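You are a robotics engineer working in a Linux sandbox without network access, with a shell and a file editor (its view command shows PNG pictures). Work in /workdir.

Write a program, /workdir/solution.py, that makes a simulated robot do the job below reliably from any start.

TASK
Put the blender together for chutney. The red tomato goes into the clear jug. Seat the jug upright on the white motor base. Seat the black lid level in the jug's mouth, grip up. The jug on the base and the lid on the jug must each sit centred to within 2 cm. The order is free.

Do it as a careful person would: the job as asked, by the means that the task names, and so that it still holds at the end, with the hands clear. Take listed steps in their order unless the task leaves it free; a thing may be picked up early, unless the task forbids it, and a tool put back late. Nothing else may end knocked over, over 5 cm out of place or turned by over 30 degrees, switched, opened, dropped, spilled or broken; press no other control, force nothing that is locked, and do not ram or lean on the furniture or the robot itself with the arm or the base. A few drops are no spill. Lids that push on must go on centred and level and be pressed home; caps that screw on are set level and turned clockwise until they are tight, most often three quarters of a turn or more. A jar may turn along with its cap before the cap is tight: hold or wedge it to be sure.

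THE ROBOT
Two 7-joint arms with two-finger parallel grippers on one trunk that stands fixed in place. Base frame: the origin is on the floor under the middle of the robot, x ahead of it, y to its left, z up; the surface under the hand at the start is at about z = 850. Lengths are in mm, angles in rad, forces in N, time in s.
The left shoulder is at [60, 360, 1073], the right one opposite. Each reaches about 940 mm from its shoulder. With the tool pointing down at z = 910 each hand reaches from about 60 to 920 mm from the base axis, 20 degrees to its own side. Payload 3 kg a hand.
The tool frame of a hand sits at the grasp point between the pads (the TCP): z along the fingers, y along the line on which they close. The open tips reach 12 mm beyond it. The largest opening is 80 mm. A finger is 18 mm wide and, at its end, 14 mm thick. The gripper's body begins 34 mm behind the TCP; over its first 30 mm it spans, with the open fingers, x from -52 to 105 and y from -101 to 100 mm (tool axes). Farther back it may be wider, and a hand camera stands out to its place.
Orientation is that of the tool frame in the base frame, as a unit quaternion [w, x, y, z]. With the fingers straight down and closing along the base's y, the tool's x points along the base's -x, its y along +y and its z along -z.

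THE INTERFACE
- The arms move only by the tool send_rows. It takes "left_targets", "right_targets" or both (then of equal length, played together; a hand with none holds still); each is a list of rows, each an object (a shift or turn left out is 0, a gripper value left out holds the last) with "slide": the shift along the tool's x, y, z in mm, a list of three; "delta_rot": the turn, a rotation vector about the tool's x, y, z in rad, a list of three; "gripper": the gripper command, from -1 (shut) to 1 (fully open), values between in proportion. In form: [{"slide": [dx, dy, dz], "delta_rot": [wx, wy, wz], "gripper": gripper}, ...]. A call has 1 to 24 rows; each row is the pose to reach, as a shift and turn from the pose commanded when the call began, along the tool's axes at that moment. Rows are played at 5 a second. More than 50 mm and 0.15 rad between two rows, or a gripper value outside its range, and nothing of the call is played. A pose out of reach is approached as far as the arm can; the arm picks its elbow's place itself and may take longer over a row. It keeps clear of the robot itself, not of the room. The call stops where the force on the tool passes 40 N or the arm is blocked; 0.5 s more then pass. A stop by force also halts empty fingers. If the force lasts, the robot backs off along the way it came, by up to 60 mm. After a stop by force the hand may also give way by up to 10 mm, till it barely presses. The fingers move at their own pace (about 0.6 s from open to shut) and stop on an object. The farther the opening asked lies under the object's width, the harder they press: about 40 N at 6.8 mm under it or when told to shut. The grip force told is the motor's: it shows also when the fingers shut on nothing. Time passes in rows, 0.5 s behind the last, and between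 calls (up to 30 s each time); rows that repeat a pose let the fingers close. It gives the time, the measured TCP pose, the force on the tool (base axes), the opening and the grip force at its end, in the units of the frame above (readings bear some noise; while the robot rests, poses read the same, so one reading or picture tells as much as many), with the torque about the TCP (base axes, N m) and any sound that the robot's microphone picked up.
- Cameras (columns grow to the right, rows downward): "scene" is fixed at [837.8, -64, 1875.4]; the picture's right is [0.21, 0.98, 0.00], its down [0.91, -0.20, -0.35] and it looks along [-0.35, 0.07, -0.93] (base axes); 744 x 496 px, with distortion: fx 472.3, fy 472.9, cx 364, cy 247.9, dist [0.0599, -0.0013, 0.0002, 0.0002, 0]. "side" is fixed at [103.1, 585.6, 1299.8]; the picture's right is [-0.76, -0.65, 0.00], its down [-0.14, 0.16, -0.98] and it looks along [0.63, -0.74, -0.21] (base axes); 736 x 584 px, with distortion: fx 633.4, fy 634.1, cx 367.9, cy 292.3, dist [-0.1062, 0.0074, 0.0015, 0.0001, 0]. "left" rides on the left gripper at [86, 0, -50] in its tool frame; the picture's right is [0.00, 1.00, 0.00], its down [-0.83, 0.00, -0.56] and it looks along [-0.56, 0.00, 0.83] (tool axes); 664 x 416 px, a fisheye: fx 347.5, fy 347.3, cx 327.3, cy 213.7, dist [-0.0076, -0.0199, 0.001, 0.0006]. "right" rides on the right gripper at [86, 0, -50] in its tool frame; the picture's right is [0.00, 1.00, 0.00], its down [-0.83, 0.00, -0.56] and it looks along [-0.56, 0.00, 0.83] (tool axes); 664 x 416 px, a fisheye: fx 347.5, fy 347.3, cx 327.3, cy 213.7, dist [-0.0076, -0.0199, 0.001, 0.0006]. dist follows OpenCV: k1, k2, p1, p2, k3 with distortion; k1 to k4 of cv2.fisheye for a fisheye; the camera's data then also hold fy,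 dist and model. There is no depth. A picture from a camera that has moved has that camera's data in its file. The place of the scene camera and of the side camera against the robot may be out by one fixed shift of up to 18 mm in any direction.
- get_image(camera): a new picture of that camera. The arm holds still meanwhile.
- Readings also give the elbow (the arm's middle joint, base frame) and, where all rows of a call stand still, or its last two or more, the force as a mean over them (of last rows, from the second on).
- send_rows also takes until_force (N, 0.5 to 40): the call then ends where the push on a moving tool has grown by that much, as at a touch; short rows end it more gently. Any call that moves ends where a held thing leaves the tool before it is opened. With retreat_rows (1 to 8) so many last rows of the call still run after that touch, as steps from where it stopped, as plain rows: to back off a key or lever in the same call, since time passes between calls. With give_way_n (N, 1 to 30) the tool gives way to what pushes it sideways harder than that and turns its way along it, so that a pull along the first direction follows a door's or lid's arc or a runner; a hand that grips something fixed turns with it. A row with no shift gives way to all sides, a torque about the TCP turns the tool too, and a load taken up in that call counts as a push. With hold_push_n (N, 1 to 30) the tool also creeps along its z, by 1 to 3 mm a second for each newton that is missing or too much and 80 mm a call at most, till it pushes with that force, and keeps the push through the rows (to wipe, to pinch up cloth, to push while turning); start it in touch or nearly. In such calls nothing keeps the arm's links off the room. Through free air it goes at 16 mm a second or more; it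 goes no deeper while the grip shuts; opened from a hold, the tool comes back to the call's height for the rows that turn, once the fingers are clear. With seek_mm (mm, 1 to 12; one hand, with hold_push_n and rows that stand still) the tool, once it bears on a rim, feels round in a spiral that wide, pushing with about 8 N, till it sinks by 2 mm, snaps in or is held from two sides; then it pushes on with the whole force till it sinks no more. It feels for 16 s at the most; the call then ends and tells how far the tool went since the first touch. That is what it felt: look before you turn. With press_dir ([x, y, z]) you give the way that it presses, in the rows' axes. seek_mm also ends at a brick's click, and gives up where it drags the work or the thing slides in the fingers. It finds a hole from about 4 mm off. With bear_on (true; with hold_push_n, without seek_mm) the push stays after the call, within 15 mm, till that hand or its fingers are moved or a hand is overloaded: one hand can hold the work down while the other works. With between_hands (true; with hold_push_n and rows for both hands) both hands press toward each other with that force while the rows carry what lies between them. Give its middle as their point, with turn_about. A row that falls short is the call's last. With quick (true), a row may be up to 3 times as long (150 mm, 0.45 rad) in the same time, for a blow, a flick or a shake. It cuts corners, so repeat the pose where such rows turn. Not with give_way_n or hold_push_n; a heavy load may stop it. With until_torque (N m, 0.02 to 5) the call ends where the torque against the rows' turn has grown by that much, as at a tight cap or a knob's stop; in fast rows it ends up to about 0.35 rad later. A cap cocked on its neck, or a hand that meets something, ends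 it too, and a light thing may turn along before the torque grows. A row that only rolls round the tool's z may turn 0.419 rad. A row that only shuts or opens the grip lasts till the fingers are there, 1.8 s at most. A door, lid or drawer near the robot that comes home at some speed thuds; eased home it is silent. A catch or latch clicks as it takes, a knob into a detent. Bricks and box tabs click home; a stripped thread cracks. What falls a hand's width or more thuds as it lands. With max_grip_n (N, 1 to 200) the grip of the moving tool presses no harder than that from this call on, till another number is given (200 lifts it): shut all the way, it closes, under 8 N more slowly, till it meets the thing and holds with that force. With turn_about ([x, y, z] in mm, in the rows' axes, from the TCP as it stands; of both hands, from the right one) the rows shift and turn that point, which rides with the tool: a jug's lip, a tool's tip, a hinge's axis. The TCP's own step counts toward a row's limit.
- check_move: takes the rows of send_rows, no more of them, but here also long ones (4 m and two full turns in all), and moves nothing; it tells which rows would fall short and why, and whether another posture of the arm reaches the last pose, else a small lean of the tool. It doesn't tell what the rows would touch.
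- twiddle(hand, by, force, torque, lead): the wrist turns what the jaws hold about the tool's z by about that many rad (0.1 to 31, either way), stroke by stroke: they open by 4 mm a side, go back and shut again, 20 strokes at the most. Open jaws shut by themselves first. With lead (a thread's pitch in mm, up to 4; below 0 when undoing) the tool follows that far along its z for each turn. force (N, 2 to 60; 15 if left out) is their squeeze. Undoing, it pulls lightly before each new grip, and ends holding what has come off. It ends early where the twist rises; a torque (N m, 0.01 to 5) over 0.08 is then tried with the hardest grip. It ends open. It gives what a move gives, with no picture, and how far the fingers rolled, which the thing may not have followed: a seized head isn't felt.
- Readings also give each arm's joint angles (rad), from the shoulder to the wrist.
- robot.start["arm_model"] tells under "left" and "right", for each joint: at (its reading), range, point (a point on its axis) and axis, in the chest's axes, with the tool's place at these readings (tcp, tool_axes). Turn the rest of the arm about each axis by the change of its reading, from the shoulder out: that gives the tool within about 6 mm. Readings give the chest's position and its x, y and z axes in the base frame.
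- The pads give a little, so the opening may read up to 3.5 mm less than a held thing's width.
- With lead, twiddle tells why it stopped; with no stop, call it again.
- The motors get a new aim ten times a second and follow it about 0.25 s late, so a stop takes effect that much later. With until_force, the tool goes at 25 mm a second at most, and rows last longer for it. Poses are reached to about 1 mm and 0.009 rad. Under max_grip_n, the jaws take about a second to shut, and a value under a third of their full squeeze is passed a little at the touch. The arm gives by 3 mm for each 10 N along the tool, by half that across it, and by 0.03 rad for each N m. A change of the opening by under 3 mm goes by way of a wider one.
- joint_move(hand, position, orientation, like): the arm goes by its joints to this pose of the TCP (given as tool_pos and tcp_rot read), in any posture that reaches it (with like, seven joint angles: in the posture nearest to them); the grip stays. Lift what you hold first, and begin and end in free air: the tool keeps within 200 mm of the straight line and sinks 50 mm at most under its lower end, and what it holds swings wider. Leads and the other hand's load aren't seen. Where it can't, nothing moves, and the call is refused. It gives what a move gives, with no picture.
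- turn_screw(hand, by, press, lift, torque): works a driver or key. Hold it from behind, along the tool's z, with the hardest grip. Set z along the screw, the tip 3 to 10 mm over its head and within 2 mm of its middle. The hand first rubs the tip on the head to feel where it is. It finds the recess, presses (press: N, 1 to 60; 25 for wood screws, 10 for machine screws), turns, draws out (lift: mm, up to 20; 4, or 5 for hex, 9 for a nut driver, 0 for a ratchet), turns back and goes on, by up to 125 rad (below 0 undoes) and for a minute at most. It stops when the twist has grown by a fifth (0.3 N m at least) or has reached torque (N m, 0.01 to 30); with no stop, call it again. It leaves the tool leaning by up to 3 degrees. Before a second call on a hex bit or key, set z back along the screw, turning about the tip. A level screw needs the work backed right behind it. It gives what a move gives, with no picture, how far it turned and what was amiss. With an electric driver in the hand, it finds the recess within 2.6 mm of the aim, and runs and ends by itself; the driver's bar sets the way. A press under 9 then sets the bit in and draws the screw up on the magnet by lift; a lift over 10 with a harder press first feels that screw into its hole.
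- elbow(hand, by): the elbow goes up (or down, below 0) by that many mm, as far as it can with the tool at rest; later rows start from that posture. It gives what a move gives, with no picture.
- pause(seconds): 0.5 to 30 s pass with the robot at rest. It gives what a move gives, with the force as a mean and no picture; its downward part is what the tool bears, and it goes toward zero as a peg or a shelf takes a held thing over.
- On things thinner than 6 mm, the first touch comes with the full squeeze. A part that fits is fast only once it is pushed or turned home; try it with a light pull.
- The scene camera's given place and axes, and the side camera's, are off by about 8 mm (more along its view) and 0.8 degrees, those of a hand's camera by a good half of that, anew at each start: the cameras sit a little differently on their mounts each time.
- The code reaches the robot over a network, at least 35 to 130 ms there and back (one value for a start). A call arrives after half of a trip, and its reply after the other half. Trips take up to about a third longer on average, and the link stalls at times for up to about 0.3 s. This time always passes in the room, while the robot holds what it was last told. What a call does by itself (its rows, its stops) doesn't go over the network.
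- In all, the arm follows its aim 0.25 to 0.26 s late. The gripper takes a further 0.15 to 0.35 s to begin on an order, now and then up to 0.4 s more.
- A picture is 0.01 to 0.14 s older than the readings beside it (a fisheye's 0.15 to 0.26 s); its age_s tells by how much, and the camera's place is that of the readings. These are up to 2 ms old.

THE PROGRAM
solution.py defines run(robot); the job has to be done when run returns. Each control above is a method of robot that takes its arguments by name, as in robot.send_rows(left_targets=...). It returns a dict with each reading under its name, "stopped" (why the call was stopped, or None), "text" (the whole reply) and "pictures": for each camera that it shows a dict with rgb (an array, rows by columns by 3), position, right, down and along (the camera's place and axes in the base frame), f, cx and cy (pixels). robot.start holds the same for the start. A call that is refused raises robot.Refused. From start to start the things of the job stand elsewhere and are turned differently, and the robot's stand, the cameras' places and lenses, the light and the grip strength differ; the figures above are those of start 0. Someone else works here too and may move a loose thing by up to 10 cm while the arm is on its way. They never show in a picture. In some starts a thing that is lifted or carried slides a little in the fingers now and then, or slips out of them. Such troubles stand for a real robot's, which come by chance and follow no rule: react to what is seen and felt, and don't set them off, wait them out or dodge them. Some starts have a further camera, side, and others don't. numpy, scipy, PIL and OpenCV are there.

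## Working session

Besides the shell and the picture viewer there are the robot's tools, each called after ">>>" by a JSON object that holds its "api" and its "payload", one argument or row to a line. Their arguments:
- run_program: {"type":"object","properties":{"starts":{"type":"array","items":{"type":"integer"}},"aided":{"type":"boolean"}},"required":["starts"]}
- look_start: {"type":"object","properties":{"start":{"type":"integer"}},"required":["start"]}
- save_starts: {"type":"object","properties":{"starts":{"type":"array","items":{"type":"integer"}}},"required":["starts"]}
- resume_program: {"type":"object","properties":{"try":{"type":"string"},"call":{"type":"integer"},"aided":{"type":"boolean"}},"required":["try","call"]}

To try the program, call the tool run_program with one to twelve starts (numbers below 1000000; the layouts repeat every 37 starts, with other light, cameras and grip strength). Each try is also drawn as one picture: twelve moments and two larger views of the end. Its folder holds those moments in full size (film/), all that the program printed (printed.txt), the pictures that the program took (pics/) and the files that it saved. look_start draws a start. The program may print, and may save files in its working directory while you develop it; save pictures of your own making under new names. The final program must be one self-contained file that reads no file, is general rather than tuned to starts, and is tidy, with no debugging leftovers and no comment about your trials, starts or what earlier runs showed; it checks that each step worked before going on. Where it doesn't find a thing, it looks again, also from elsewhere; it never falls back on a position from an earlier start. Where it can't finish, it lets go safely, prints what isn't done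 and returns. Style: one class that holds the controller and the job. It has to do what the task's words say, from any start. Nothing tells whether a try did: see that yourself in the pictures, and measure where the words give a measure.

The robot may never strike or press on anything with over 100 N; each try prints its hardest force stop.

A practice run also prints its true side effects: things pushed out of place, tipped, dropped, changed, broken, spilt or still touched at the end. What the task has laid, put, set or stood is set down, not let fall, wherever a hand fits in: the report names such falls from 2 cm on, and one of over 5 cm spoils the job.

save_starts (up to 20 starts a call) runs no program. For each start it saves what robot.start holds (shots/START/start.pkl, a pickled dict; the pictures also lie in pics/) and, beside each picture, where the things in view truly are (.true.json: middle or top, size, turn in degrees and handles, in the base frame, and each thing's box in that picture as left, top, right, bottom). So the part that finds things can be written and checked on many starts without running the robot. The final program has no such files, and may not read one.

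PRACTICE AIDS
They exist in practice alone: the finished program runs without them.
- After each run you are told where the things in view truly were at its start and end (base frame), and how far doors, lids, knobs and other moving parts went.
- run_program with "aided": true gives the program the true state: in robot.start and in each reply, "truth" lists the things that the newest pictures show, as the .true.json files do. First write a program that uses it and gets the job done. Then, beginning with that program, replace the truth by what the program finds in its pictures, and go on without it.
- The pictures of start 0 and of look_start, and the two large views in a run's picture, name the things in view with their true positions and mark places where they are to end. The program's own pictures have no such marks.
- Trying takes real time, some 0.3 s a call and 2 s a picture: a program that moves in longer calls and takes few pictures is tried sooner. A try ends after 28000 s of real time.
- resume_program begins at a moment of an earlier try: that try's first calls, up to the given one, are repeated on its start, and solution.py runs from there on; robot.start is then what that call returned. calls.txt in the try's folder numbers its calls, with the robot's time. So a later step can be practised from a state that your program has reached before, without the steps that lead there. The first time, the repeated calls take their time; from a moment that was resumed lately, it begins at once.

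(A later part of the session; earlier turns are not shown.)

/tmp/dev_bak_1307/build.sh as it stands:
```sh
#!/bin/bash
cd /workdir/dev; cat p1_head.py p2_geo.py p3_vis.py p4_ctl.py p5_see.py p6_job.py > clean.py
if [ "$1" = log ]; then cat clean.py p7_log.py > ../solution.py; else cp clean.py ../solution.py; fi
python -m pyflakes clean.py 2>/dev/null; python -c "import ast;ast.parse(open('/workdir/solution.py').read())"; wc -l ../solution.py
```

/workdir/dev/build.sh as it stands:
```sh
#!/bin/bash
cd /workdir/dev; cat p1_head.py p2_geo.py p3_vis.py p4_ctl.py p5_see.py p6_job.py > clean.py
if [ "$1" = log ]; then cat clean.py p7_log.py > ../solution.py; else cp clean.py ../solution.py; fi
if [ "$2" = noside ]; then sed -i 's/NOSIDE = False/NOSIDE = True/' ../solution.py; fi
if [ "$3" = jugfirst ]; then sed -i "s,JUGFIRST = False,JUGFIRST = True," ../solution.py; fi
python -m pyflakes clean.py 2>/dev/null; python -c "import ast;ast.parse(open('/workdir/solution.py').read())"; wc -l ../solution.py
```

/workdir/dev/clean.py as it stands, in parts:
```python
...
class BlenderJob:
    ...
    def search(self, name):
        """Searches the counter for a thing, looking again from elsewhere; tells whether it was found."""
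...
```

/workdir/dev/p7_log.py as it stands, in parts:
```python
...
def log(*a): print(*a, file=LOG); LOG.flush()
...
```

>>> {"api": "run_program", "payload": {
  "starts": [260,19,208,14,223,218],
  "aided": true
}}

```text
start 260: the program ran to its end; ended at 220 s after 124 calls; force stops 0; side effects: none; picture: runs/041_start260/film.png
truly, at the start (base frame, mm): tomato middle [784.0, 233.0, 876.0]; blender jug top [623.0, 91.0, 872.0], turned 0.0 degrees; blender jug middle [648.0, 91.0, 953.0], turned 0.0 degrees; blender's base top [903.0, -245.0, 1000.0], turned 21.0 degrees; blender lid middle [683.0, -227.0, 869.0], turned 86.0 degrees; blender jug's rim top [623.0, 91.0, 1055.0], turned 90.0 degrees
truly, at the end (base frame, mm): tomato middle [900.0, -245.0, 1048.0]; blender jug top [903.0, -244.0, 1022.0], turned 15.0 degrees; blender jug middle [927.0, -238.0, 1103.0], turned 15.0 degrees; blender's base top [903.0, -245.0, 1000.0], turned 21.0 degrees; blender lid middle [903.0, -245.0, 1212.0], turned 86.0 degrees; blender jug's rim top [903.0, -244.0, 1205.0], turned 105.0 degrees
truly, parts that move: kettle lid turns from 0 (shut) to 82 (open) degrees: -0 at the start, -0 to -0 on the way, -0 at the end; kettle switch turns from 0 (shut) to 14 (open) degrees: 0 at the start, 0 to 0 on the way, 0 at the end; timer dial turns from 0 (shut) to 355 (open) degrees: 0 at the start, 0 to 0 on the way, 0 at the end; kitchen scale tare button slides from 0 (shut) to 2 (open) mm: -0 at the start, -0 to -0 on the way, -0 at the end; blender speed dial turns from 0 (shut) to 120 (open) degrees: 0 at the start, 0 to 0 on the way, 0 at the end; blender drive turns from 0 (shut) to 180 (open) degrees: -0 at the start, -0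 to -0 on the way, -0 at the end
The blender is put together.

start 19: the program ran to its end; ended at 221 s after 119 calls; force stops 0; side effects: none; picture: runs/041_start19/film.png
truly, at the start (base frame, mm): tomato middle [698.0, 184.0, 876.0]; blender jug top [674.0, -15.0, 872.0], turned 0.0 degrees; blender jug middle [699.0, -15.0, 953.0], turned 0.0 degrees; blender's base top [930.0, -216.0, 1000.0], turned 6.0 degrees; blender lid middle [569.0, -270.0, 869.0], turned -180.0 degrees; blender jug's rim top [674.0, -15.0, 1055.0], turned 90.0 degrees
truly, at the end (base frame, mm): tomato middle [930.0, -214.0, 1048.0]; blender jug top [929.0, -217.0, 1022.0], turned 40.0 degrees; blender jug middle [948.0, -201.0, 1103.0], turned 40.0 degrees; blender's base top [930.0, -216.0, 1000.0], turned 6.0 degrees; blender lid middle [929.0, -217.0, 1212.0], turned -140.0 degrees; blender jug's rim top [929.0, -217.0, 1205.0], turned 130.0 degrees
truly, parts that move: kettle lid turns from 0 (shut) to 82 (open) degrees: -0 at the start, -0 to -0 on the way, -0 at the end; kettle switch turns from 0 (shut) to 14 (open) degrees: 0 at the start, 0 to 0 on the way, 0 at the end; kitchen scale tare button slides from 0 (shut) to 2 (open) mm: -0 at the start, -0 to -0 on the way, -0 at the end; timer dial turns from 0 (shut) to 355 (open) degrees: 0 at the start, 0 to 0 on the way, 0 at the end; blender speed dial turns from 0 (shut) to 120 (open) degrees: 0 at the start, 0 to 0 on the way, 0 at the end; blender drive turns from 0 (shut) to 180 (open) degrees: -4.9 at the start, -4.9 to -4.9 on the way, -4.9 at the end
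The blender is put together.

start 208: the program ran to its end; ended at 214 s after 114 calls; force stops 0; side effects: none; picture: runs/041_start208/film.png
truly, at the start (base frame, mm): tomato middle [619.0, 249.0, 876.0]; blender jug top [627.0, 106.0, 872.0], turned 0.0 degrees; blender jug middle [652.0, 106.0, 953.0], turned 0.0 degrees; blender's base top [854.0, -228.0, 1000.0], turned 71.0 degrees; blender lid middle [583.0, -191.0, 869.0], turned -53.0 degrees; blender jug's rim top [627.0, 106.0, 1055.0], turned 90.0 degrees; kitchen scale tare button middle [594.0, 345.0, 869.0], slid to -0.0 (shut 0.0, open 2.0); kettle lid middle [901.0, 135.0, 1065.0], turned to -0.0 degrees (shut 0.0, open 82.0); kitchen scale middle [680.0, 400.0, 859.0], turned -90.0 degrees
truly, at the end (base frame, mm): tomato middle [858.0, -225.0, 1048.0]; blender jug top [854.0, -227.0, 1022.0], turned 9.0 degrees; blender jug middle [878.0, -224.0, 1103.0], turned 9.0 degrees; blender's base top [854.0, -228.0, 1000.0], turned 71.0 degrees; blender lid middle [854.0, -228.0, 1212.0], turned -46.0 degrees; blender jug's rim top [854.0, -227.0, 1205.0], turned 99.0 degrees
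truly, parts that move: kitchen scale tare button slides from 0 (shut) to 2 (open) mm: -0 at the start, -0 to -0 on the way, -0 at the end; kettle lid turns from 0 (shut) to 82 (open) degrees: -0 at the start, -0 to -0 on the way, -0 at the end; kettle switch turns from 0 (shut) to 14 (open) degrees: 0 at the start, 0 to 0 on the way, 0 at the end; timer dial turns from 0 (shut) to 355 (open) degrees: 0 at the start, 0 to 0 on the way, 0 at the end; blender drive turns from 0 (shut) to 180 (open) degrees: -0 at the start, -0 to -0 on the way, -0 at the end; blender speed dial turns from 0 (shut) to 120 (open) degrees: 0 at the start, 0 to 0 on the way, 0 at the end
The blender is put together.

start 14: the program ran to its end; ended at 229 s after 126 calls; force stops 0; side effects: none; picture: runs/041_start14/film.png
truly, at the start (base frame, mm): tomato middle [531.0, 214.0, 876.0]; blender jug top [609.0, 39.0, 872.0], turned 0.0 degrees; blender jug middle [634.0, 39.0, 953.0], turned 0.0 degrees; blender's base top [819.0, -249.0, 1000.0], turned -32.0 degrees; blender lid middle [611.0, -221.0, 869.0], turned -86.0 degrees; blender jug's rim top [609.0, 39.0, 1055.0], turned 90.0 degrees
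truly, at the end (base frame, mm): tomato middle [818.0, -248.0, 1048.0]; blender jug top [819.0, -250.0, 1022.0], turned 25.0 degrees; blender jug middle [841.0, -239.0, 1103.0], turned 25.0 degrees; blender's base top [819.0, -249.0, 1000.0], turned -32.0 degrees; blender lid middle [819.0, -252.0, 1212.0], turned -86.0 degrees; blender jug's rim top [819.0, -250.0, 1205.0], turned 115.0 degrees
truly, parts that move: kitchen scale tare button slides from 0 (shut) to 2 (open) mm: -0 at the start, -0 to -0 on the way, -0 at the end; kettle lid turns from 0 (shut) to 82 (open) degrees: -0 at the start, -0 to -0 on the way, -0 at the end; kettle switch turns from 0 (shut) to 14 (open) degrees: 0 at the start, 0 to 0 on the way, 0 at the end; timer dial turns from 0 (shut) to 355 (open) degrees: 0 at the start, 0 to 0 on the way, 0 at the end; blender speed dial turns from 0 (shut) to 120 (open) degrees: 0 at the start, 0 to 0 on the way, 0 at the end; blender drive turns from 0 (shut) to 180 (open) degrees: -0 at the start, -0 to -0 on the way, -0 at the end
Setback: the lid is no longer where it was.
The blender is put together.

start 223: the program ran to its end; ended at 374 s after 195 calls; force stops 0; side effects: none; picture: runs/041_start223/film.png
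truly, at the start (base frame, mm): tomato middle [784.0, 233.0, 876.0]; blender jug top [623.0, 91.0, 872.0], turned 0.0 degrees; blender jug middle [648.0, 91.0, 953.0], turned 0.0 degrees; blender's base top [903.0, -245.0, 1000.0], turned 21.0 degrees; blender lid middle [683.0, -227.0, 869.0], turned 86.0 degrees; blender jug's rim top [623.0, 91.0, 1055.0], turned 90.0 degrees
truly, at the end (base frame, mm): tomato middle [906.0, -241.0, 1048.0]; blender jug top [903.0, -244.0, 1022.0], turned -100.0 degrees; blender jug middle [899.0, -269.0, 1103.0], turned -100.0 degrees; blender's base top [903.0, -245.0, 1000.0], turned 21.0 degrees; blender lid middle [904.0, -245.0, 1212.0], turned 145.0 degrees; blender jug's rim top [903.0, -244.0, 1205.0], turned -10.0 degrees
truly, parts that move: kettle lid turns from 0 (shut) to 82 (open) degrees: -0 at the start, -0 to -0 on the way, -0 at the end; kettle switch turns from 0 (shut) to 14 (open) degrees: 0 at the start, 0 to 0 on the way, 0 at the end; timer dial turns from 0 (shut) to 355 (open) degrees: 0 at the start, 0 to 0 on the way, 0 at the end; kitchen scale tare button slides from 0 (shut) to 2 (open) mm: -0 at the start, -0 to -0 on the way, -0 at the end; blender speed dial turns from 0 (shut) to 120 (open) degrees: 0 at the start, 0 to 0 on the way, 0 at the end; blender drive turns from 0 (shut) to 180 (open) degrees: -0 at the start, -0 to -0 on the way, -0 at the end
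Setback: the jug slid in the fingers.
Setback: the lid slipped out of the fingers.
The blender is put together.

start 218: the program ran to its end; ended at 310 s after 177 calls; force stops 0; side effects: none; picture: runs/041_start218/film.png
truly, at the start (base frame, mm): tomato middle [681.0, 265.0, 876.0]; blender jug top [645.0, 29.0, 872.0], turned 0.0 degrees; blender jug middle [670.0, 29.0, 953.0], turned 0.0 degrees; blender's base top [847.0, -267.0, 1000.0], turned -61.0 degrees; blender lid middle [578.0, -197.0, 869.0], turned 113.0 degrees; blender jug's rim top [645.0, 29.0, 1055.0], turned 90.0 degrees; blender drive middle [847.0, -267.0, 996.0], turned to -0.0 degrees (shut 0.0, open 180.0); blender speed dial middle [803.0, -186.0, 935.0], turned to 0.0 degrees (shut 0.0, open 120.0); blender middle [847.0, -267.0, 925.0], turned -151.0 degrees; blender cord middle [929.0, -363.0, 981.0]; blender plug middle [1038.0, -320.0, 1160.0], turned -90.0 degrees
truly, at the end (base frame, mm): tomato middle [842.0, -257.0, 1048.0]; blender jug top [847.0, -268.0, 1022.0], turned 18.0 degrees; blender jug middle [871.0, -260.0, 1103.0], turned 18.0 degrees; blender's base top [847.0, -267.0, 1000.0], turned -61.0 degrees; blender lid middle [847.0, -268.0, 1212.0], turned 118.0 degrees; blender jug's rim top [847.0, -268.0, 1205.0], turned 108.0 degrees
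truly, parts that move: blender drive turns from 0 (shut) to 180 (open) degrees: -0 at the start, -0 to -0 on the way, -0 at the end; blender speed dial turns from 0 (shut) to 120 (open) degrees: 0 at the start, 0 to 0 on the way, 0 at the end; kettle lid turns from 0 (shut) to 82 (open) degrees: -0 at the start, -0 to -0 on the way, -0 at the end; kitchen scale tare button slides from 0 (shut) to 2 (open) mm: -0 at the start, -0 to -0 on the way, -0 at the end; kettle switch turns from 0 (shut) to 14 (open) degrees: 0 at the start, 0 to 0 on the way, 0 at the end; timer dial turns from 0 (shut) to 355 (open) degrees: 0 at the start, 0 to 0 on the way, 0 at the end
Setback: the jug slid in the fingers.
Setback: the jug slipped out of the fingers.
The blender is put together.
```

```bash
cd /workdir; grep -n -E "PRY|pried" dev/p*.py; python dev/pry.py 041 041 25; for s in 260 218; do echo == $s; awk '/PLAN jug/{p=1} p{print} /PLAN lid/{if(p)exit}' runs/041_start$s/log.txt | cut -c1-150 | grep -v -E " pic |track (base|lid)"; done
```

```text
dev/p1_head.py:35:PRY = 2.5           # how far a load may pry the fingers open as it is levelled
dev/p6_job.py:53:            pried = self.opening(hand) > self.held["width"] + PRY
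dev/p6_job.py:54:            fix = righting(UPRIGHT if pried or self.held["name"] == "tomato" else axes)
9
041_start223   lean   49 op 3.1 4.4 max 8.0 roll 2.7 max 10.4 F -9.0 the jug slid in the fingers
041_start19    lean   49 op 3.0 3.9 max 7.0 roll 3.0 max 10.3 F -9.0 ok
041_start260   lean   49 op 2.8 4.9 max 6.7 roll 2.8 max 8.8 F -8.8 ok
041_start14    lean   35 op 2.7 4.8 max 6.1 roll 3.0 max 8.5 F -8.9 ok
041_start218   lean   35 op 2.8 4.4 max 5.6 roll 3.0 max 10.3 F -8.5 the jug slipped out of the finge
041_start218   lean   35 op 2.8 4.6 max 4.6 roll 2.8 max 2.8 F -1.4 the jug slid in the fingers
041_start218   lean   42 op 3.0 3.5 max 4.4 roll 2.8 max 6.9 F -9.1 ok
041_start208   lean   42 op 2.9 3.3 max 4.3 roll 2.9 max 6.9 F -8.7 ok
041_start223   lean   35 op 2.8 3.4 max 3.5 roll 2.8 max 5.4 F -7.9 ok
35 4 lift op [3.7 4.5 4.7] max op [3.8 5.1 5.9 6.1] roll [ 3.6  7.   9.8 10.3]
42 2 lift op [3.3 3.4 3.5] max op [4.3 4.4 4.4 4.4] roll [6.9 6.9 6.9 6.9]
49 3 lift op [4.  4.4 4.8] max op [6.8 7.  7.8 8. ] roll [ 9.1 10.3 10.4 10.4]
slips
041_start223   lean   49 op 3.1 4.4 max 8.0 roll 2.7 max 10.4 F -9.0 the jug slid in the fingers
041_start218   lean   35 op 2.8 4.4 max 5.6 roll 3.0 max 10.3 F -8.5 the jug slipped out of the finge
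041_start218   lean   35 op 2.8 4.6 max 4.6 roll 2.8 max 2.8 F -1.4 the jug slid in the fingers
== 260
PLAN jug right cost 1.2 [334.3  49.    2.5] -> [354.3  49.    2.5] 0.8s
    #31 joint r t78 [ 564.7   43.  1258.9] [-25.5  49.    2.4] F[0.9, -1.2, 0.3] op80.2  
    #32 send_ r t79 [ 564.8   43.1 1258.8] [-25.5  48.8   2.5] F[-0.5, 0.2, -0.2] op44.2  
  track jug right True m0.81 [624.1  91.1 850. ] tilt[ 0. -0.] ERR [ 0.1 -0.9 -0. ] [ 0. -0.]
    #34 send_ r t81 [ 593.    31.5 1233. ] [-26.   49.3   2.5] F[0.1, 1.2, 0.3] op44.2  
    #35 send_ r t84 [ 592.3   30.8 1087.6] [-26.1  49.    2.4] F[-0.2, 1.1, 0.2] op44.2  
  track jug right True m0.90 [624.   91.3 849.9] tilt[ 0. -0.] ERR [ 0.  -0.7 -0.1] [ 0. -0.]
    #37 send_ r t86 [ 592.1   31.7 1087.9] [-26.1  49.    2.4] F[0.1, -0.5, 0.0] op44.2  
    #38 send_F r t90 [ 591.9   31.5 1044.9] [-25.6  49.    2.4] F[0.3, 0.2, 0.5] op44.2  
  track jug right True m0.88 [624.   91.4 849.9] tilt[ 0. -0.] ERR [ 0.  -0.6 -0.1] [ 0. -0.]
    #40 send_ r t92 [ 591.9   31.7 1045.3] [-25.7  49.    2.8] F[0.0, -1.1, -0.3] op2.8  
    #41 send_ r t94 [ 591.9   32.1 1075.6] [-25.6  48.8   2.4] F[-1.1, 0.1, -8.8] op4.9  
  watch m0.87 (stay 0.23) [610.5  73.1 873.9] tilt[2.8 5.3] ERR [ 0.7  0.1 -0.2] [-0.3  0. ]
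  watch m0.87 (stay 0.87) [610.5  73.  873.8] tilt[2.7 5.3] ERR [ 0.7  0.  -0.3] [-0.4 -0. ]
    #44 send_ r t97 [ 596.2   31.1 1076.1] [-25.7  49.    8.5] F[-0.9, -0.8, -8.8] op6.0  
  watch m0.85 (stay 0.74) [618.3  84.2 877.3] tilt[1.  2.1] ERR [1.1 0.1 0.3] [-0.9 -0.1]
    #46 send_ r t99 [ 602.    39.  1078.1] [-25.7  49.    8.5] F[0.2, -0.1, -9.2] op6.1  
  watch m0.88 (stay 0.88) [622.9  90.8 878.7] tilt[1.2 2.5] ERR [ 0.6  0.9 -0.3] [-0.6 -0.3]
    #48 send_ r t101 [ 603.5   39.7 1079.1] [-25.7  49.    8.5] F[-0.2, -0.2, -9.0] op6.1  
  watch m0.87 (stay 0.87) [624.3  91.2 880. ] tilt[1.5 2.7] ERR [ 1.   0.3 -0.1] [-0.4 -0.1]
    #50 send_ r t105 [ 602.    39.2 1230.5] [-25.8  49.    8.4] F[0.0, 0.4, -9.0] op6.5  
    #51 send_ r t109 [ 689.6  -61.9 1231.7] [-22.8  49.3   8.8] F[0.4, -0.2, -8.6] op6.5  
    #52 send_ r t113 [ 774.  -162.2 1231.2] [-20.   48.7   8.6] F[-0.9, -0.3, -9.0] op6.6  
  watch m0.85 (stay 0.85) [ 787.8 -111.5 1031.2] tilt[1.8 3.4] ERR [ 0.7 -0.2  0.2] [-0.4  0. ]
    #55 send_ r t118 [ 892.6 -298.8 1231.3] [-15.6  48.9   8.5] F[1.0, 0.3, -9.0] op6.7  
  watch m0.82 (stay 0.82) [ 903.2 -248.2 1030.7] tilt[1.5 3.9] ERR [ 2.   0.5 -0.4] [-0.7 -0.5]
    #57 send_ r t120 [ 891.3 -295.9 1223. ] [-15.6  48.9   8.5] F[0.1, 0.6, -7.4] op6.7  
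  watch m0.81 (stay 0.81) [ 900.  -245.1 1022.5] tilt[1.5 3.9] ERR [ 0.7  0.6 -0.5] [-0.4 -0.5]
    #59 send_ r t122 [ 894.3 -295.6 1222.1] [-15.6  48.9   8.5] F[-1.0, 0.2, -8.3] op6.7  
  watch m0.83 (stay 0.83) [ 902.8 -244.7 1021.6] tilt[1.6 3.9] ERR [ 0.6 -0.1 -0.5] [-0.3 -0.2]
    #61 send_F r t125 [ 894.  -296.4 1203.3] [-15.6  48.9   8.5] F[-0.4, -0.9, -4.6] op6.0 stopped in row 13 (right hand): the force on the tool chang
    #62 pause r t127 [ 894.  -296.4 1203.3] [-15.6  48.9   8.5] F[-0.7, -1.4, -6.1] op6.0  
    #63 send_ r t128 [ 893.6 -297.  1202.7] [-15.6  49.3   8.6] F[-0.6, -2.2, -1.5] op6.0  
    #64 pause r t130 [ 893.6 -297.1 1202.7] [-15.6  49.3   8.6] F[-0.6, -2.0, -1.0] op6.0  
    #65 send_ r t131 [ 893.4 -297.2 1202.6] [-15.6  49.4   8.7] F[-1.0, -3.6, -0.3] op6.0  
    #66 pause r t132 [ 893.5 -297.2 1202.6] [-15.6  49.4   8.7] F[-0.1, -3.4, -0.3] op6.0  
    #67 send_ r t133 [ 893.3 -297.4 1202.5] [-15.6  49.4   8.7] F[-0.5, -2.7, -0.4] op6.0  
    #68 pause r t135 [ 893.3 -297.4 1202.5] [-15.6  49.4   8.7] F[-0.8, -4.2, -0.8] op6.0  
    #69 send_ r t136 [ 892.9 -297.9 1202.3] [-15.6  49.5   8.8] F[-0.4, -3.4, 0.9] op6.0  
    #70 pause r t138 [ 892.9 -297.9 1202.3] [-15.6  49.5   8.8] F[-1.0, -4.5, 0.4] op6.0  
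  watch m0.81 (stay 0.81) [ 903.7 -244.  1002.7] tilt[1.  3.1] ERR [ 1.3  0.3 -0.3] [-0.6 -0.3]
    #72 pause r t140 [ 892.9 -298.  1202.3] [-15.6  49.5   8.8] F[-0.7, -4.3, 1.1] op6.0  
    #73 send_ r t142 [ 892.3 -297.7 1204.2] [-15.5  49.3   9.2] F[-1.7, 0.0, 2.4] op42.4  
    #74 send_ r t144 [ 894.4 -295.4 1232.1] [-15.5  48.9   8.6] F[-0.3, 0.6, -1.0] op42.4  
    #75 send_ r t146 [ 851.1 -299.2 1288.6] [-15.5  49.4   9.2] F[0.3, -0.2, 0.1] op42.4  
    #76 send_ r t148 [ 851.  -299.2 1288.7] [-15.5  49.4   9.2] F[0.1, -1.0, 0.6] op80.0  
    #77 joint r t149 [ 798.3 -244.5 1355.9] [-0.1 50.3 -0.2] F[0.1, 0.6, -0.5] op80.0  
  track jug right True m0.91 [ 905.1 -244.2 1002.1] tilt[-0.2  0. ] ERR [ 2.1 -0.2  2.1] [-0.2  0. ]
    #79 joint r t151 [ 857.8 -244.3 1295.1] [ 0.  34.7  0.1] F[-1.1, 0.3, 0.0] op80.0  
  track tomato right True m1.00 [ 899.2 -244.  1027.8] tilt[0. 0.] ERR [-0.8  1.   5.8] [0. 0.]
PLAN lid right cost 1.6 [ 0. 49.  0.] -> [ 0. 49.  0.] 0.5s
== 218
PLAN jug right cost 0.6 [309.7  35.    2.5] -> [329.7  35.    2.5] 1.3s
    #32 joint r t85 [ 577.5    2.  1257. ] [-50.   35.1   2.5] F[0.0, 0.4, -0.5] op80.0  
    #33 send_ r t87 [ 577.7    1.9 1256.8] [-50.1  35.    2.4] F[0.4, 0.3, 0.6] op43.9  
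  track jug right True m0.84 [646.8  27.5 849.9] tilt[ 0. -0.] ERR [ 1.8  0.5 -0.1] [ 0. -0.]
    #35 send_ r t89 [ 592.8  -12.9 1224.3] [-51.5  34.9   2.5] F[-0.7, 0.3, -0.2] op43.9  
    #36 send_ r t92 [ 591.5  -13.6 1078.8] [-51.5  34.9   2.5] F[0.6, 0.7, -0.1] op43.9  
  track jug right True m0.81 [646.7  27.4 849.9] tilt[ 0. -0.] ERR [ 1.7  0.4 -0.1] [ 0. -0.]
    #38 send_ r t94 [ 593.9  -13.6 1079.4] [-50.9  35.3   2.3] F[-1.2, 0.3, 0.1] op43.9  
    #39 send_F r t98 [ 594.6  -13.8 1037.1] [-51.   35.    2.4] F[0.3, 0.5, -0.2] op43.9  
  track jug right True m0.74 [646.7  27.3 849.9] tilt[ 0. -0.] ERR [ 1.7  0.3 -0.1] [ 0. -0.]
    #41 send_ r t100 [ 595.2  -13.5 1038. ] [-51.4  34.9   2.8] F[-1.3, -0.7, 1.5] op2.8  
    #42 send_ r t103 [ 594.8  -12.9 1066.1] [-51.3  35.1   1.8] F[0.4, -0.2, -1.4] op4.6  
  watch m0.78 (stay 0.18) [626.8  16.2 856.3] tilt[6.4 2.7] ERR [2.4 0.3 0.1] [-0.5 -0.1]
SETBACK the jug slid in the fingers
    #44 send_F r t105 [ 594.8  -12.3 1055.2] [-51.3  35.3   2.7] F[0.5, 0.6, 0.0] op2.6 stopped in row 7 (right hand): the force on the tool changed b
    #45 pause r t107 [ 594.8  -12.4 1055.2] [-51.3  35.3   2.7] F[-0.4, 2.9, -0.9] op2.6  
    #46 send_ r t109 [ 595.   -13.2 1054. ] [-51.3  35.3   2.7] F[-0.3, -0.4, 0.1] op39.0  
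    #47 send_ r t112 [ 594.8  -13.6 1131.8] [-51.3  35.3   2.7] F[-0.4, -0.7, -0.7] op39.0  
    #48 send_ r t114 [ 596.1  -12.5 1180.5] [-51.3  35.3   2.7] F[-0.1, 0.0, 0.3] op39.0  
    #49 send_ r t115 [ 596.2  -12.6 1180.4] [-51.3  35.3   2.7] F[0.9, -0.7, -0.3] op79.9  
    #50 joint r t117 [ 589.2   42.  1223.5] [-29.9  35.   -0.3] F[0.3, -0.4, 0.0] op79.9  
  track jug right True m0.90 [645.9  29.5 850. ] tilt[-0. -0.] ERR [0.9 0.5 0. ] [-0. -0.]
    #52 joint r t118 [ 604.1   53.8 1213.6] [-30.1  34.9  -0.3] F[1.1, -0.1, -0.2] op79.9  
  track tomato right True m1.00 [647.5  25.8 873.2] tilt[ 0. -0.] ERR [ 1.5 -0.2  1.2] [ 0. -0.]
    #54 joint r t121 [ 860.8 -268.2 1161.1] [-0.1 20.   0. ] F[-1.0, 0.6, 1.4] op79.9  
PLAN jug right cost 0.6 [386.   35.    2.5] -> [286.   35.    2.5] 1.1s
    #56 joint r t124 [ 652.9  -43.1 1257.2] [25.9 35.2  2.4] F[0.0, -0.6, -0.1] op79.9  
    #57 send_ r t126 [ 654.3  -42.7 1256.9] [25.8 35.   2.4] F[0.4, -1.2, -0.1] op44.2  
  track jug right True m0.73 [645.5  29.8 850. ] tilt[-0. -0.] ERR [0.5 0.8 0. ] [-0. -0.]
    #59 send_ r t128 [ 673.8  -31.7 1224.2] [26.3 35.   2.4] F[-0.6, 0.2, 0.2] op44.2  
    #60 send_ r t131 [ 672.   -32.4 1080.1] [26.3 35.   2.4] F[-0.1, 0.3, 0.0] op44.2  
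  track jug right True m0.89 [645.4  29.8 850. ] tilt[-0.  0.] ERR [0.4 0.8 0. ] [-0.  0.]
    #62 send_ r t133 [ 674.7  -31.2 1079.3] [26.3 35.   2.4] F[0.1, 0.1, 0.2] op44.2  
    #63 send_F r t137 [ 673.6  -30.5 1037.3] [25.9 35.   2.8] F[0.4, -0.3, 0.3] op44.2  
  track jug right True m0.79 [645.3  29.9 850. ] tilt[-0.  0.] ERR [0.3 0.9 0. ] [-0.  0.]
    #65 send_ r t139 [ 673.5  -30.4 1037.5] [26.  35.1  3. ] F[0.0, 0.9, -0.6] op2.8  
    #66 send_ r t141 [ 673.9  -30.9 1067.2] [26.  34.9  2.7] F[0.4, 0.2, -8.5] op4.4  
  watch m0.85 (stay 0.23) [652.6  17.5 875.1] tilt[-1.6  3.8] ERR [-0.  1. -0.] [-0.  -0.3]
  watch m0.85 (stay 0.85) [652.6  17.4 875.3] tilt[-1.6  3.8] ERR [-0.   0.9  0.3] [-0.1 -0.3]
    #69 send_ r t144 [ 671.9  -31.  1067.4] [26.2 35.3  6.8] F[-1.0, -1.1, -9.3] op4.8  
  watch m0.86 (stay 0.86) [649.6  25.9 877.9] tilt[-0.9  1.5] ERR [ 0.2  1.6 -0.1] [ 0.1 -0.4]
    #71 send_ r t146 [ 670.   -31.5 1067.6] [26.  34.8  8.4] F[-0.4, -0.4, -8.2] op5.0  
  watch m0.87 (stay 0.87) [646.2  26.6 878.9] tilt[-0.3  1.1] ERR [0.1 1.1 0.9] [ 0.  -0.2]
    #73 send_ r t148 [ 670.1  -31.6 1067.6] [26.2 35.5  9.6] F[-0.5, -0.8, -9.2] op5.2  
  watch m0.87 (stay 0.87) [647.4  29.4 879.3] tilt[-0.5  0.3] ERR [0.3 0.5 0.3] [-0.2  0. ]
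    #75 send_ r t150 [ 670.   -32.5 1068.1] [26.1 34.8 10.3] F[-0.7, 0.6, -8.7] op5.6  
    #76 send_ r t153 [ 669.3  -31.5 1137.2] [25.9 34.9 10.2] F[0.2, 0.0, 0.2] op0.1 stopped in row 9 (right hand): the held thing left the tool; the c
SETBACK the jug slipped out of the fingers
    #77 send_ r t154 [ 669.8  -31.1 1136.1] [25.9 34.8 10.3] F[0.0, -0.4, 0.9] op35.9  
    #78 send_ r t156 [ 669.8  -31.1 1136.1] [25.9 34.8 10.3] F[0.6, 0.9, 0.0] op35.9  
    #79 send_ r t158 [ 669.7  -30.9 1180.3] [25.9 34.8 10.3] F[0.5, -0.8, 0.4] op35.9  
    #80 send_ r t160 [ 669.6  -30.9 1180.2] [25.9 34.8 10.3] F[0.3, -0.5, 0.3] op80.3  
    #81 joint r t162 [ 861.  -267.9 1161.4] [ 0.1 20.1 -0.1] F[0.0, 0.3, -0.2] op80.3  
    #83 joint r t165 [ 603.2    7.  1223.6] [30.1 35.1 -0.3] F[0.7, 0.5, -0.4] op80.3  
  track jug right True m0.90 [653.1  20.2 850. ] tilt[-0. -0.] ERR [ 0.1  1.2 -0. ] [-0. -0.]
    #85 joint r t166 [ 610.9   -3.7 1214.4] [30.  35.1 -0.1] F[0.0, -0.4, -0.5] op80.3  
  track tomato right True m1.00 [650.8  31.6 874. ] tilt[-0.  0.] ERR [0.8 0.6 2. ] [-0.  0.]
    #87 joint r t169 [ 860.7 -267.4 1161.3] [ 0.2 20.1  0.1] F[-1.1, 0.4, 0.1] op80.3  
PLAN jug right cost 0.7 [-20.2  42.   -2.5] -> [-0.2 42.  -2.5] 1.2s
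    #89 joint r t173 [ 649.5   94.8 1258.2] [-20.2  42.2  -2.5] F[-1.2, -0.4, 0.4] op80.3  
    #90 send_ r t174 [ 649.8   95.  1257.8] [-20.2  42.2  -2.5] F[0.7, 0.4, -0.4] op44.1  
  track jug right True m0.84 [653.6  20.1 850. ] tilt[-0.  0.] ERR [ 0.6  1.1 -0. ] [-0.  0.]
    #92 send_ r t177 [ 675.2   83.4 1227.5] [-20.3  41.9  -2.7] F[0.5, 0.3, 0.4] op44.1  
    #93 send_ r t179 [ 675.2   84.2 1083.3] [-20.4  41.7  -2.4] F[0.0, 0.2, -1.1] op44.1  
  track jug right True m0.91 [653.8  20.1 850. ] tilt[-0.  0.] ERR [0.8 1.1 0. ] [-0.  0.]
    #95 send_ r t181 [ 675.1   84.9 1084.4] [-20.4  42.5  -2.5] F[0.1, -0.3, 0.9] op44.1  
    #96 send_F r t185 [ 675.1   85.1 1042. ] [-20.   41.9  -2.5] F[-1.2, -0.4, 0.3] op44.1  
  track jug right True m0.90 [653.8  20.1 850. ] tilt[-0. -0.] ERR [0.8 1.1 0. ] [-0. -0.]
    #98 send_ r t188 [ 675.2   84.8 1042.3] [-20.1  41.9  -2.8] F[0.2, 0.4, 0.1] op3.0  
    #99 send_ r t190 [ 674.4   84.5 1071.3] [-19.9  41.7  -2.4] F[-0.5, 0.5, -9.1] op3.5  
  watch m0.92 (stay 0.42) [657.2  31.1 876.7] tilt[-0.8 -2.5] ERR [ 1.  -0.   0.6] [-0.1  0.3]
  watch m0.92 (stay 0.91) [657.2  31.  876.6] tilt[-0.7 -2.6] ERR [ 1.  -0.1  0.6] [-0.1  0.3]
    #102 send_ r t192 [ 674.2   82.6 1072.9] [-20.1  42.   -5.1] F[-0.2, -0.9, -7.8] op3.7  
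  watch m0.91 (stay 0.91) [655.4  22.8 879.7] tilt[-0.3 -0.7] ERR [ 1.3  0.5 -0.3] [-0. -0.]
    #104 send_ r t194 [ 673.8   81.8 1071.6] [-20.1  42.   -5.7] F[-0.5, 0.1, -8.4] op3.8  
  watch m0.91 (stay 0.91) [654.7  20.7 879.4] tilt[-0.2 -0.2] ERR [1.7 0.5 0.4] [-0.2  0.1]
    #106 send_ r t199 [ 674.    81.6 1224.6] [-20.1  42.   -5.7] F[0.1, -0.1, -8.9] op4.4  
    #107 send_ r t203 [ 759.4  -51.1 1223.6] [-15.4  41.8  -5.7] F[0.4, 0.4, -7.9] op3.8  
  watch m0.88 (stay 0.87) [ 746.5 -110.6 1030.2] tilt[-0.2 -1.2] ERR [1.5 0.9 0.2] [-0.2  0. ]
    #110 send_ r t208 [ 856.4 -204.3 1224.1] [-10.3  42.1  -5.9] F[0.1, 0.6, -8.3] op3.8  
  watch m0.79 (stay 0.79) [ 849.8 -265.3 1030.9] tilt[-0.4 -1. ] ERR [1.8 1.4 0.9] [-0.4 -0. ]
    #112 send_ r t211 [ 856.  -202.8 1214.5] [-9.9 41.5 -6.6] F[-0.7, -0.8, -9.2] op3.8  
  watch m0.76 (stay 0.76) [ 847.6 -266.6 1021.9] tilt[ 0.3 -0.4] ERR [ 1.8  0.2 -0.1] [-0.3  0.3]
    #114 send_F r t214 [ 855.2 -202.2 1192.9] [-9.9 41.9 -6.9] F[0.4, 0.3, -6.4] op3.8 stopped in row 14 (right hand): the force on the tool changed b
    #115 pause r t216 [ 855.2 -202.5 1193. ] [-9.9 41.9 -6.9] F[1.1, 1.1, -7.1] op3.8  
    #116 send_ r t217 [ 854.8 -202.3 1192.8] [-9.9 42.1 -6.9] F[0.9, 2.3, -2.7] op3.8  
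    #117 pause r t219 [ 854.8 -202.2 1192.7] [-9.9 42.1 -6.8] F[0.3, 3.0, -3.2] op4.0  
    #118 send_ r t220 [ 854.5 -201.7 1192.3] [-9.9 42.2 -6.8] F[1.1, 3.0, -0.2] op4.0  
    #119 pause r t221 [ 854.5 -201.7 1192.3] [-9.8 42.1 -6.7] F[0.9, 2.8, -0.4] op4.0  
    #120 send_ r t223 [ 854.5 -201.6 1192.3] [-9.9 42.1 -6.8] F[-0.5, 2.4, 2.9] op4.0  
    #121 pause r t224 [ 854.6 -201.6 1192.3] [-9.9 42.1 -6.8] F[0.5, 1.9, 2.5] op4.0  
  watch m0.79 (stay 0.78) [ 848.4 -266.9 1000.5] tilt[-0.3  0.2] ERR [1.4 1.1 0.5] [-0.3  0.2]
    #123 pause r t226 [ 854.6 -201.6 1192.3] [-9.9 42.1 -6.8] F[0.5, 2.0, 3.1] op4.0  
    #124 send_ r t227 [ 854.4 -201.6 1192.3] [-9.8 42.1 -6.7] F[2.3, 2.1, 2.1] op4.0  
    #125 pause r t229 [ 854.4 -201.6 1192.3] [-9.9 42.1 -6.8] F[1.1, 2.5, 1.6] op4.0  
    #126 send_ r t231 [ 854.2 -201.6 1192.4] [-9.9 42.1 -7.1] F[0.0, -0.5, -0.6] op39.7  
    #127 send_ r t233 [ 854.1 -203.3 1233.3] [-9.9 41.8 -6.6] F[-0.3, 0.2, 0.1] op39.7  
    #128 send_ r t236 [ 816.2 -209.6 1287.7] [-9.8 41.8 -7.2] F[0.1, 0.0, -0.1] op39.7  
    #129 send_ r t237 [ 816.2 -209.3 1287.3] [-9.8 41.8 -7.2] F[-0.8, 0.5, 0.2] op80.0  
    #130 joint r t238 [ 801.4 -267.  1373.9] [-0.  34.8  0.3] F[0.2, 0.1, 0.0] op80.0  
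  track jug right True m0.93 [ 848.2 -267.9  999.9] tilt[-0.2 -0.1] ERR [ 1.2  0.1 -0.1] [-0.2 -0.1]
    #132 joint r t240 [ 800.9 -267.8 1293.8] [-0.2 34.9  0.2] F[0.2, -0.2, 0.5] op80.0  
  track tomato right True m1.00 [ 841.8 -256.2 1027.3] tilt[-0. -0.] ERR [-0.2  0.8  5.3] [-0. -0.]
PLAN lid right cost 0.6 [345.  35.   0.] -> [345.  35.   0.] 0.5s
```

```bash
cd /workdir; for s in 223 19; do echo == $s; awk '/PLAN jug/{p=1} p{print} /PLAN lid|SETBACK/{if(p)exit}' runs/041_start$s/log.txt | cut -c1-130 | grep -v -E " pic |track |pause" | tail -n +7; done
```

```text
== 223
    #38 send_F r t94 [ 591.9   31.9 1045.8] [-25.8  49.3   2.1] F[-0.4, 0.0, -1.6] op44.1  
    #40 send_ r t96 [ 592.1   32.2 1046.2] [-25.9  49.1   2.7] F[0.1, 0.3, -0.6] op3.1  
    #41 send_ r t99 [ 592.6   31.7 1075.5] [-25.7  49.    2.1] F[0.3, -0.3, -9.0] op4.4  
  watch m0.89 (stay 0.29) [613.2  75.1 873.9] tilt[2.1 4.5] ERR [ 0.2 -0.1 -0.2] [-0.4 -0.2]
  watch m0.89 (stay 0.89) [613.3  75.1 873.7] tilt[2.1 4.5] ERR [ 0.2 -0.1 -0.4] [-0.4 -0.2]
    #44 send_ r t101 [ 594.5   32.8 1077. ] [-25.9  48.8   7.4] F[0.5, 0.2, -8.1] op5.0  
  watch m0.89 (stay 0.89) [620.   88.  878.5] tilt[0.7 1.2] ERR [ 0.5 -0.5 -0.5] [-0.6 -0.1]
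    #46 send_ r t104 [ 595.4   32.  1076.7] [-25.8  49.2   8.6] F[-0.4, 0.6, -9.4] op5.5  
  watch m0.87 (stay 0.86) [621.9  88.5 878.6] tilt[0.4 0.9] ERR [ 0.2 -0.1 -0.4] [-0.5 -0. ]
    #48 send_ r t106 [ 595.4   32.  1077.1] [-25.8  49.3   9.7] F[-0.1, -0.1, -8.6] op5.5  
  watch m0.86 (stay 0.86) [622.5  89.2 879.3] tilt[0.1 0.7] ERR [ 0.7  0.5 -0.7] [-0.5 -0.2]
    #50 send_ r t108 [ 595.9   31.4 1076.5] [-25.9  48.8  10.1] F[0.2, 0.1, -8.1] op6.1  
    #51 send_ r t112 [ 595.4   31.3 1229.4] [-25.9  48.9  10.2] F[0.8, -0.8, -9.0] op6.7  
    #52 send_ r t116 [ 683.   -70.4 1230.1] [-23.   48.9  10.3] F[-0.3, 0.4, -7.9] op6.8  
    #53 send_ r t120 [ 769.1 -170.8 1228.9] [-20.1  49.   10.4] F[-0.1, -0.3, -9.3] op8.0  
  watch m0.83 (stay 0.12) [ 771.8 -145.  1016.2] tilt[ 5.5 10.2] ERR [ 0.1  0.  -0.3] [-0.4 -0.2]
SETBACK the jug slid in the fingers
== 19
    #39 send_F r t98 [ 701.7   46.4 1046.1] [-25.5  49.   -2.5] F[-0.3, 0.5, 0.6] op43.8  
    #41 send_ r t100 [ 701.7   46.2 1046.4] [-25.5  49.   -3. ] F[0.6, -0.6, 0.3] op3.0  
    #42 send_ r t102 [ 701.7   46.1 1076.8] [-25.1  49.1  -2.4] F[0.5, -0.2, -9.0] op3.9  
  watch m0.95 (stay 0.91) [679.7  -2.4 876.4] tilt[-1.9 -3.4] ERR [-1.  -0.8  0.3] [0.  0.4]
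  watch m0.94 (stay 0.94) [680.   -2.3 875.4] tilt[-1.8 -3.6] ERR [-0.7 -0.7 -0.7] [0.1 0.2]
    #45 send_ r t105 [ 701.8   45.2 1075.7] [-25.1  48.9  -6.4] F[0.2, 0.7, -8.9] op4.4  
  watch m0.93 (stay 0.93) [674.9 -11.1 876.8] tilt[-0.5 -1.3] ERR [-0.3 -1.7 -0.2] [0.1 0.3]
    #47 send_ r t107 [ 702.8   45.5 1078.1] [-25.   48.9  -7.7] F[0.1, 0.0, -9.4] op4.9  
  watch m0.93 (stay 0.93) [677.  -11.  879.1] tilt[-0.5 -1.3] ERR [-0.1 -1.6 -0.9] [-0.1  0.2]
    #49 send_ r t109 [ 701.1   45.7 1076.4] [-25.1  49.2  -9.1] F[0.4, -0.1, -9.1] op5.4  
  watch m0.92 (stay 0.92) [675.4 -13.  878. ] tilt[-0.4 -0.8] ERR [ 0.3 -1.4  0. ] [-0.1  0.2]
    #51 send_ r t111 [ 701.9   45.5 1077.4] [-25.1  49.2 -10.1] F[-0.6, 0.7, -8.7] op5.6  
    #52 send_ r t115 [ 701.8   44.9 1229. ] [-25.1  49.2 -10.1] F[-0.1, 0.5, -8.8] op5.9  
    #53 send_ r t119 [ 779.1  -27.5 1229.6] [-10.7  48.9 -10.3] F[-0.4, 0.2, -8.4] op6.6  
  watch m0.89 (stay 0.45) [ 767.7  -82.2 1028.7] tilt[-0.3 -3.3] ERR [-0.4 -1.6 -0.3] [-0.   0.5]
    #56 send_ r t124 [ 910.4 -151.9 1228.4] [ 14.9  49.4 -10.1] F[0.1, -0.1, -8.4] op7.0  
  watch m0.87 (stay 0.87) [ 925.3 -204.3 1027. ] tilt[ 0.8 -3.6] ERR [ 0.7 -0.8 -0. ] [-0.1  0.1]
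    #58 send_ r t126 [ 913.7 -163.8 1223.4] [ 14.9  49.4 -10.1] F[0.7, 0.8, -9.4] op7.0  
  watch m0.80 (stay 0.80) [ 928.1 -215.9 1022.1] tilt[ 0.8 -3.7] ERR [ 0.4 -0.3  0.1] [-0.2  0.1]
    #60 send_F r t130 [ 914.7 -163.  1202.7] [ 15.   49.5 -10.1] F[-0.2, 1.6, -5.2] op6.6 stopped in row 13 (right hand): the forc
    #62 send_ r t132 [ 914.  -162.2 1202.4] [ 15.1  49.6 -10.3] F[-1.2, 2.7, -2.9] op6.5  
    #64 send_ r t135 [ 913.7 -161.9 1202.2] [ 15.1  49.9 -10.2] F[-0.2, 3.1, -0.5] op6.5  
    #66 send_ r t138 [ 913.5 -161.2 1201.6] [ 15.1  50.  -10.3] F[0.2, 3.6, 0.2] op6.3  
  watch m0.81 (stay 0.81) [ 930.5 -217.5 1001.5] tilt[-0.  -2.4] ERR [ 0.6 -0.4 -0.6] [-0.3  0.1]
    #70 send_ r t144 [ 913.4 -160.7 1201.6] [ 15.   49.7 -10.2] F[-0.3, 0.5, -0.1] op42.1  
    #71 send_ r t146 [ 914.9 -164.5 1233.6] [ 15.   49.7 -10.2] F[0.2, 0.7, 0.1] op42.1  
    #72 send_ r t148 [ 871.4 -170.  1288.2] [ 15.   49.4 -10.1] F[0.2, 0.8, 0.3] op42.1  
    #73 send_ r t150 [ 871.5 -169.9 1287.7] [ 15.   49.4 -10.1] F[-0.9, -0.6, -0.4] op79.9  
    #74 joint r t151 [ 825.6 -217.7 1355.4] [ 0.4 50.1 -0. ] F[1.9, 0.4, 0.5] op79.9  
    #76 joint r t153 [ 824.1 -217.9 1273.6] [-0.2 50.2 -0.1] F[0.0, 0.8, -0.1] op79.9  
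PLAN lid right cost 2.6 [330.  54.   0.] -> [370.  54.   0.] 0.5s
```

```bash
cd /workdir; cat > dev/lidstat.py <<'E'
import sys,glob,re
import numpy as np
rows=[]
for f in sorted(glob.glob('/workdir/runs/*/log.txt')):
    run=f.split('/')[-2]
    if not (sys.argv[1] <= run[:3] <= sys.argv[2]): continue
    T=open(f).read()
    for seg in re.split(r'(?=PLAN )',T):
        if not seg.startswith('PLAN lid'): continue
        ops=[];zs=[];ts=[];tilt=[];got=False;end='ok';hs=[]
        for l in seg.split('\n'):
            if l.startswith('SETBACK'): end=l[8:30]; break
            if l.startswith('DROP'): end='DROP'; break
            w=re.search(r'watch .*?\) \[(.*?)\] tilt\[(.*?)\]',l)
            if w and zs: tilt.append(np.hypot(*[float(x) for x in w[2].split()])); hs.append(zs[-1]-float(w[1].split()[2]))
            m=re.search(r'#\d+ \w+ [rl] t(\d+) \[(.*?)\] \[(.*?)\] F\[(.*?)\] op([\d.-]+)',l)
            if not m: continue
            op=float(m[5]); a=[float(x) for x in m[3].split()]
            if op<60: got=True; ops.append(op); lean=a[1] if len(ops)==1 else lean; zs.append(float(m[2].split()[2])); ts.append(int(m[1]))
            elif got: break
        if len(ops)>1 and end!='DROP': rows.append((run,lean,ops[0],ops[-2],zs[0]-850,zs[-1]-zs[0],ts[-1]-ts[0],max(tilt,default=0),np.round(hs[:4],1),end))
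print(len(rows))
for L in (0,15,25,35,42,49,54,58):
    k=[r for r in rows if abs(r[1]-L)<2.1]
    if k: print(L,len(k),'slips',sum('sli' in r[-1] for r in k),'grip z',np.percentile([r[4] for r in k],[10,50,90]).round(1),'op',np.percentile([r[2] for r in k],[10,50,90]).round(1))
for r in rows:
    if 'sli' in r[-1]: print('%-13s lean %2.0f op %.1f %.1f gripz %.1f rise %3.0f t %2d tilt %.1f h %s %s'%r)
E
python dev/lidstat.py 024 099
```

```text
128
0 4 slips 0 grip z [38.2 38.2 38.6] op [51.  51.4 51.5]
15 6 slips 0 grip z [ 40.1  40.2 217.8] op [50.4 50.8 51.1]
25 14 slips 0 grip z [40.4 41.  41.3] op [49.8 50.8 51.3]
35 58 slips 11 grip z [40.3 41.2 41.6] op [49.9 50.7 51.2]
42 17 slips 0 grip z [40.4 41.2 41.5] op [49.9 50.6 51.2]
49 13 slips 5 grip z [40.7 40.9 41. ] op [49.8 50.3 51.2]
54 8 slips 2 grip z [41.  41.3 41.6] op [51.  51.  51.3]
58 5 slips 2 grip z [45.6 45.8 46. ] op [49.6 49.9 50. ]
025_start205  lean 49 op 50.3 51.4 gripz 41.0 rise  30 t  4 tilt 1.3 h [66.4] the lid slipped out of
025_start205  lean 49 op 49.7 49.7 gripz 41.0 rise  83 t  5 tilt 0.2 h [41.1] the lid slipped out of
027_start216  lean 34 op 50.3 49.1 gripz 40.4 rise 382 t 12 tilt 1.1 h [40.3 40.4 50.2] the lid slid in the fi
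027_start218  lean 35 op 51.1 49.8 gripz 41.3 rise 384 t 15 tilt 0.4 h [40.9 40.9 44.3] the lid slipped out of
027_start221  lean 35 op 51.2 51.2 gripz 41.2 rise  30 t  3 tilt 0.0 h [] the lid slipped out of
029_start2    lean 35 op 50.6 49.8 gripz 41.2 rise 381 t 13 tilt 1.0 h [42.  42.  41.  41.5] the lid slid in the fi
029_start25   lean 49 op 49.9 49.9 gripz 40.9 rise  30 t  3 tilt 0.1 h [44.8] the lid slid in the fi
029_start25   lean 49 op 49.8 49.8 gripz 40.8 rise 383 t  7 tilt 0.2 h [41.1 41.1] the lid slipped out of
029_start28   lean 35 op 50.1 50.0 gripz 41.3 rise 383 t 10 tilt 0.9 h [41.3 41.3 44. ] the lid slid in the fi
032_start241  lean 54 op 50.9 51.0 gripz 41.7 rise 380 t 12 tilt 0.7 h [42.2 42.2 42.4 44.5] the lid slid in the fi
033_start18   lean 54 op 51.0 51.0 gripz 41.3 rise 204 t  6 tilt 0.3 h [40.8 40.7] the lid slipped out of
034_start10   lean 35 op 49.7 49.7 gripz 40.3 rise  31 t  2 tilt 0.0 h [] the lid slipped out of
034_start10   lean 35 op 50.0 49.7 gripz 41.4 rise 382 t 10 tilt 0.8 h [41. 41. 47.] the lid slid in the fi
034_start10   lean 35 op 50.0 49.6 gripz 41.6 rise 383 t 12 tilt 0.6 h [41.7 41.7 41.8 46.3] the lid slid in the fi
035_start2    lean 35 op 50.5 50.5 gripz 41.2 rise 155 t  5 tilt 0.2 h [41.3 41.1] the lid slipped out of
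036_start15   lean 58 op 49.4 49.4 gripz 45.5 rise 153 t  6 tilt 0.0 h [45.1 45.1 44.8] the lid slipped out of
036_start15   lean 58 op 50.0 50.0 gripz 45.8 rise 383 t 10 tilt 0.1 h [45.6 45.6 49.7] the lid slid in the fi
036_start22   lean 35 op 50.7 50.7 gripz 42.1 rise 172 t  9 tilt 0.7 h [42.1 42.1 42.3 41.9] the lid slipped out of
040_start268  lean 35 op 51.2 51.2 gripz 41.1 rise 210 t  5 tilt 0.8 h [41.2 41.1] the lid slipped out of
041_start223  lean 49 op 51.2 51.2 gripz 40.7 rise  30 t  2 tilt 0.0 h [] the lid slipped out of
```

```bash
cd /workdir; dev/build.sh; echo >> dev/clean.py; tail -c 60 solution.py | xxd | tail -2; awk 'length>120{print FILENAME": "FNR": "length}' solution.py; grep -c -i -E "truth|pickle|log\(|debug" solution.py; grep -n -E "log\(" solution.py; cp solution.py dev/old/clean_042.py
```

```text
1190 ../solution.py
2
287:    layers = dict(dark=-np.log(np.maximum(red, other)), red=1 - other / red,
288:                  tint=cv2.GaussianBlur(np.log((green + blue) / (2 * red)), (0, 0), 1.2))
bash: xxd: command not found
```

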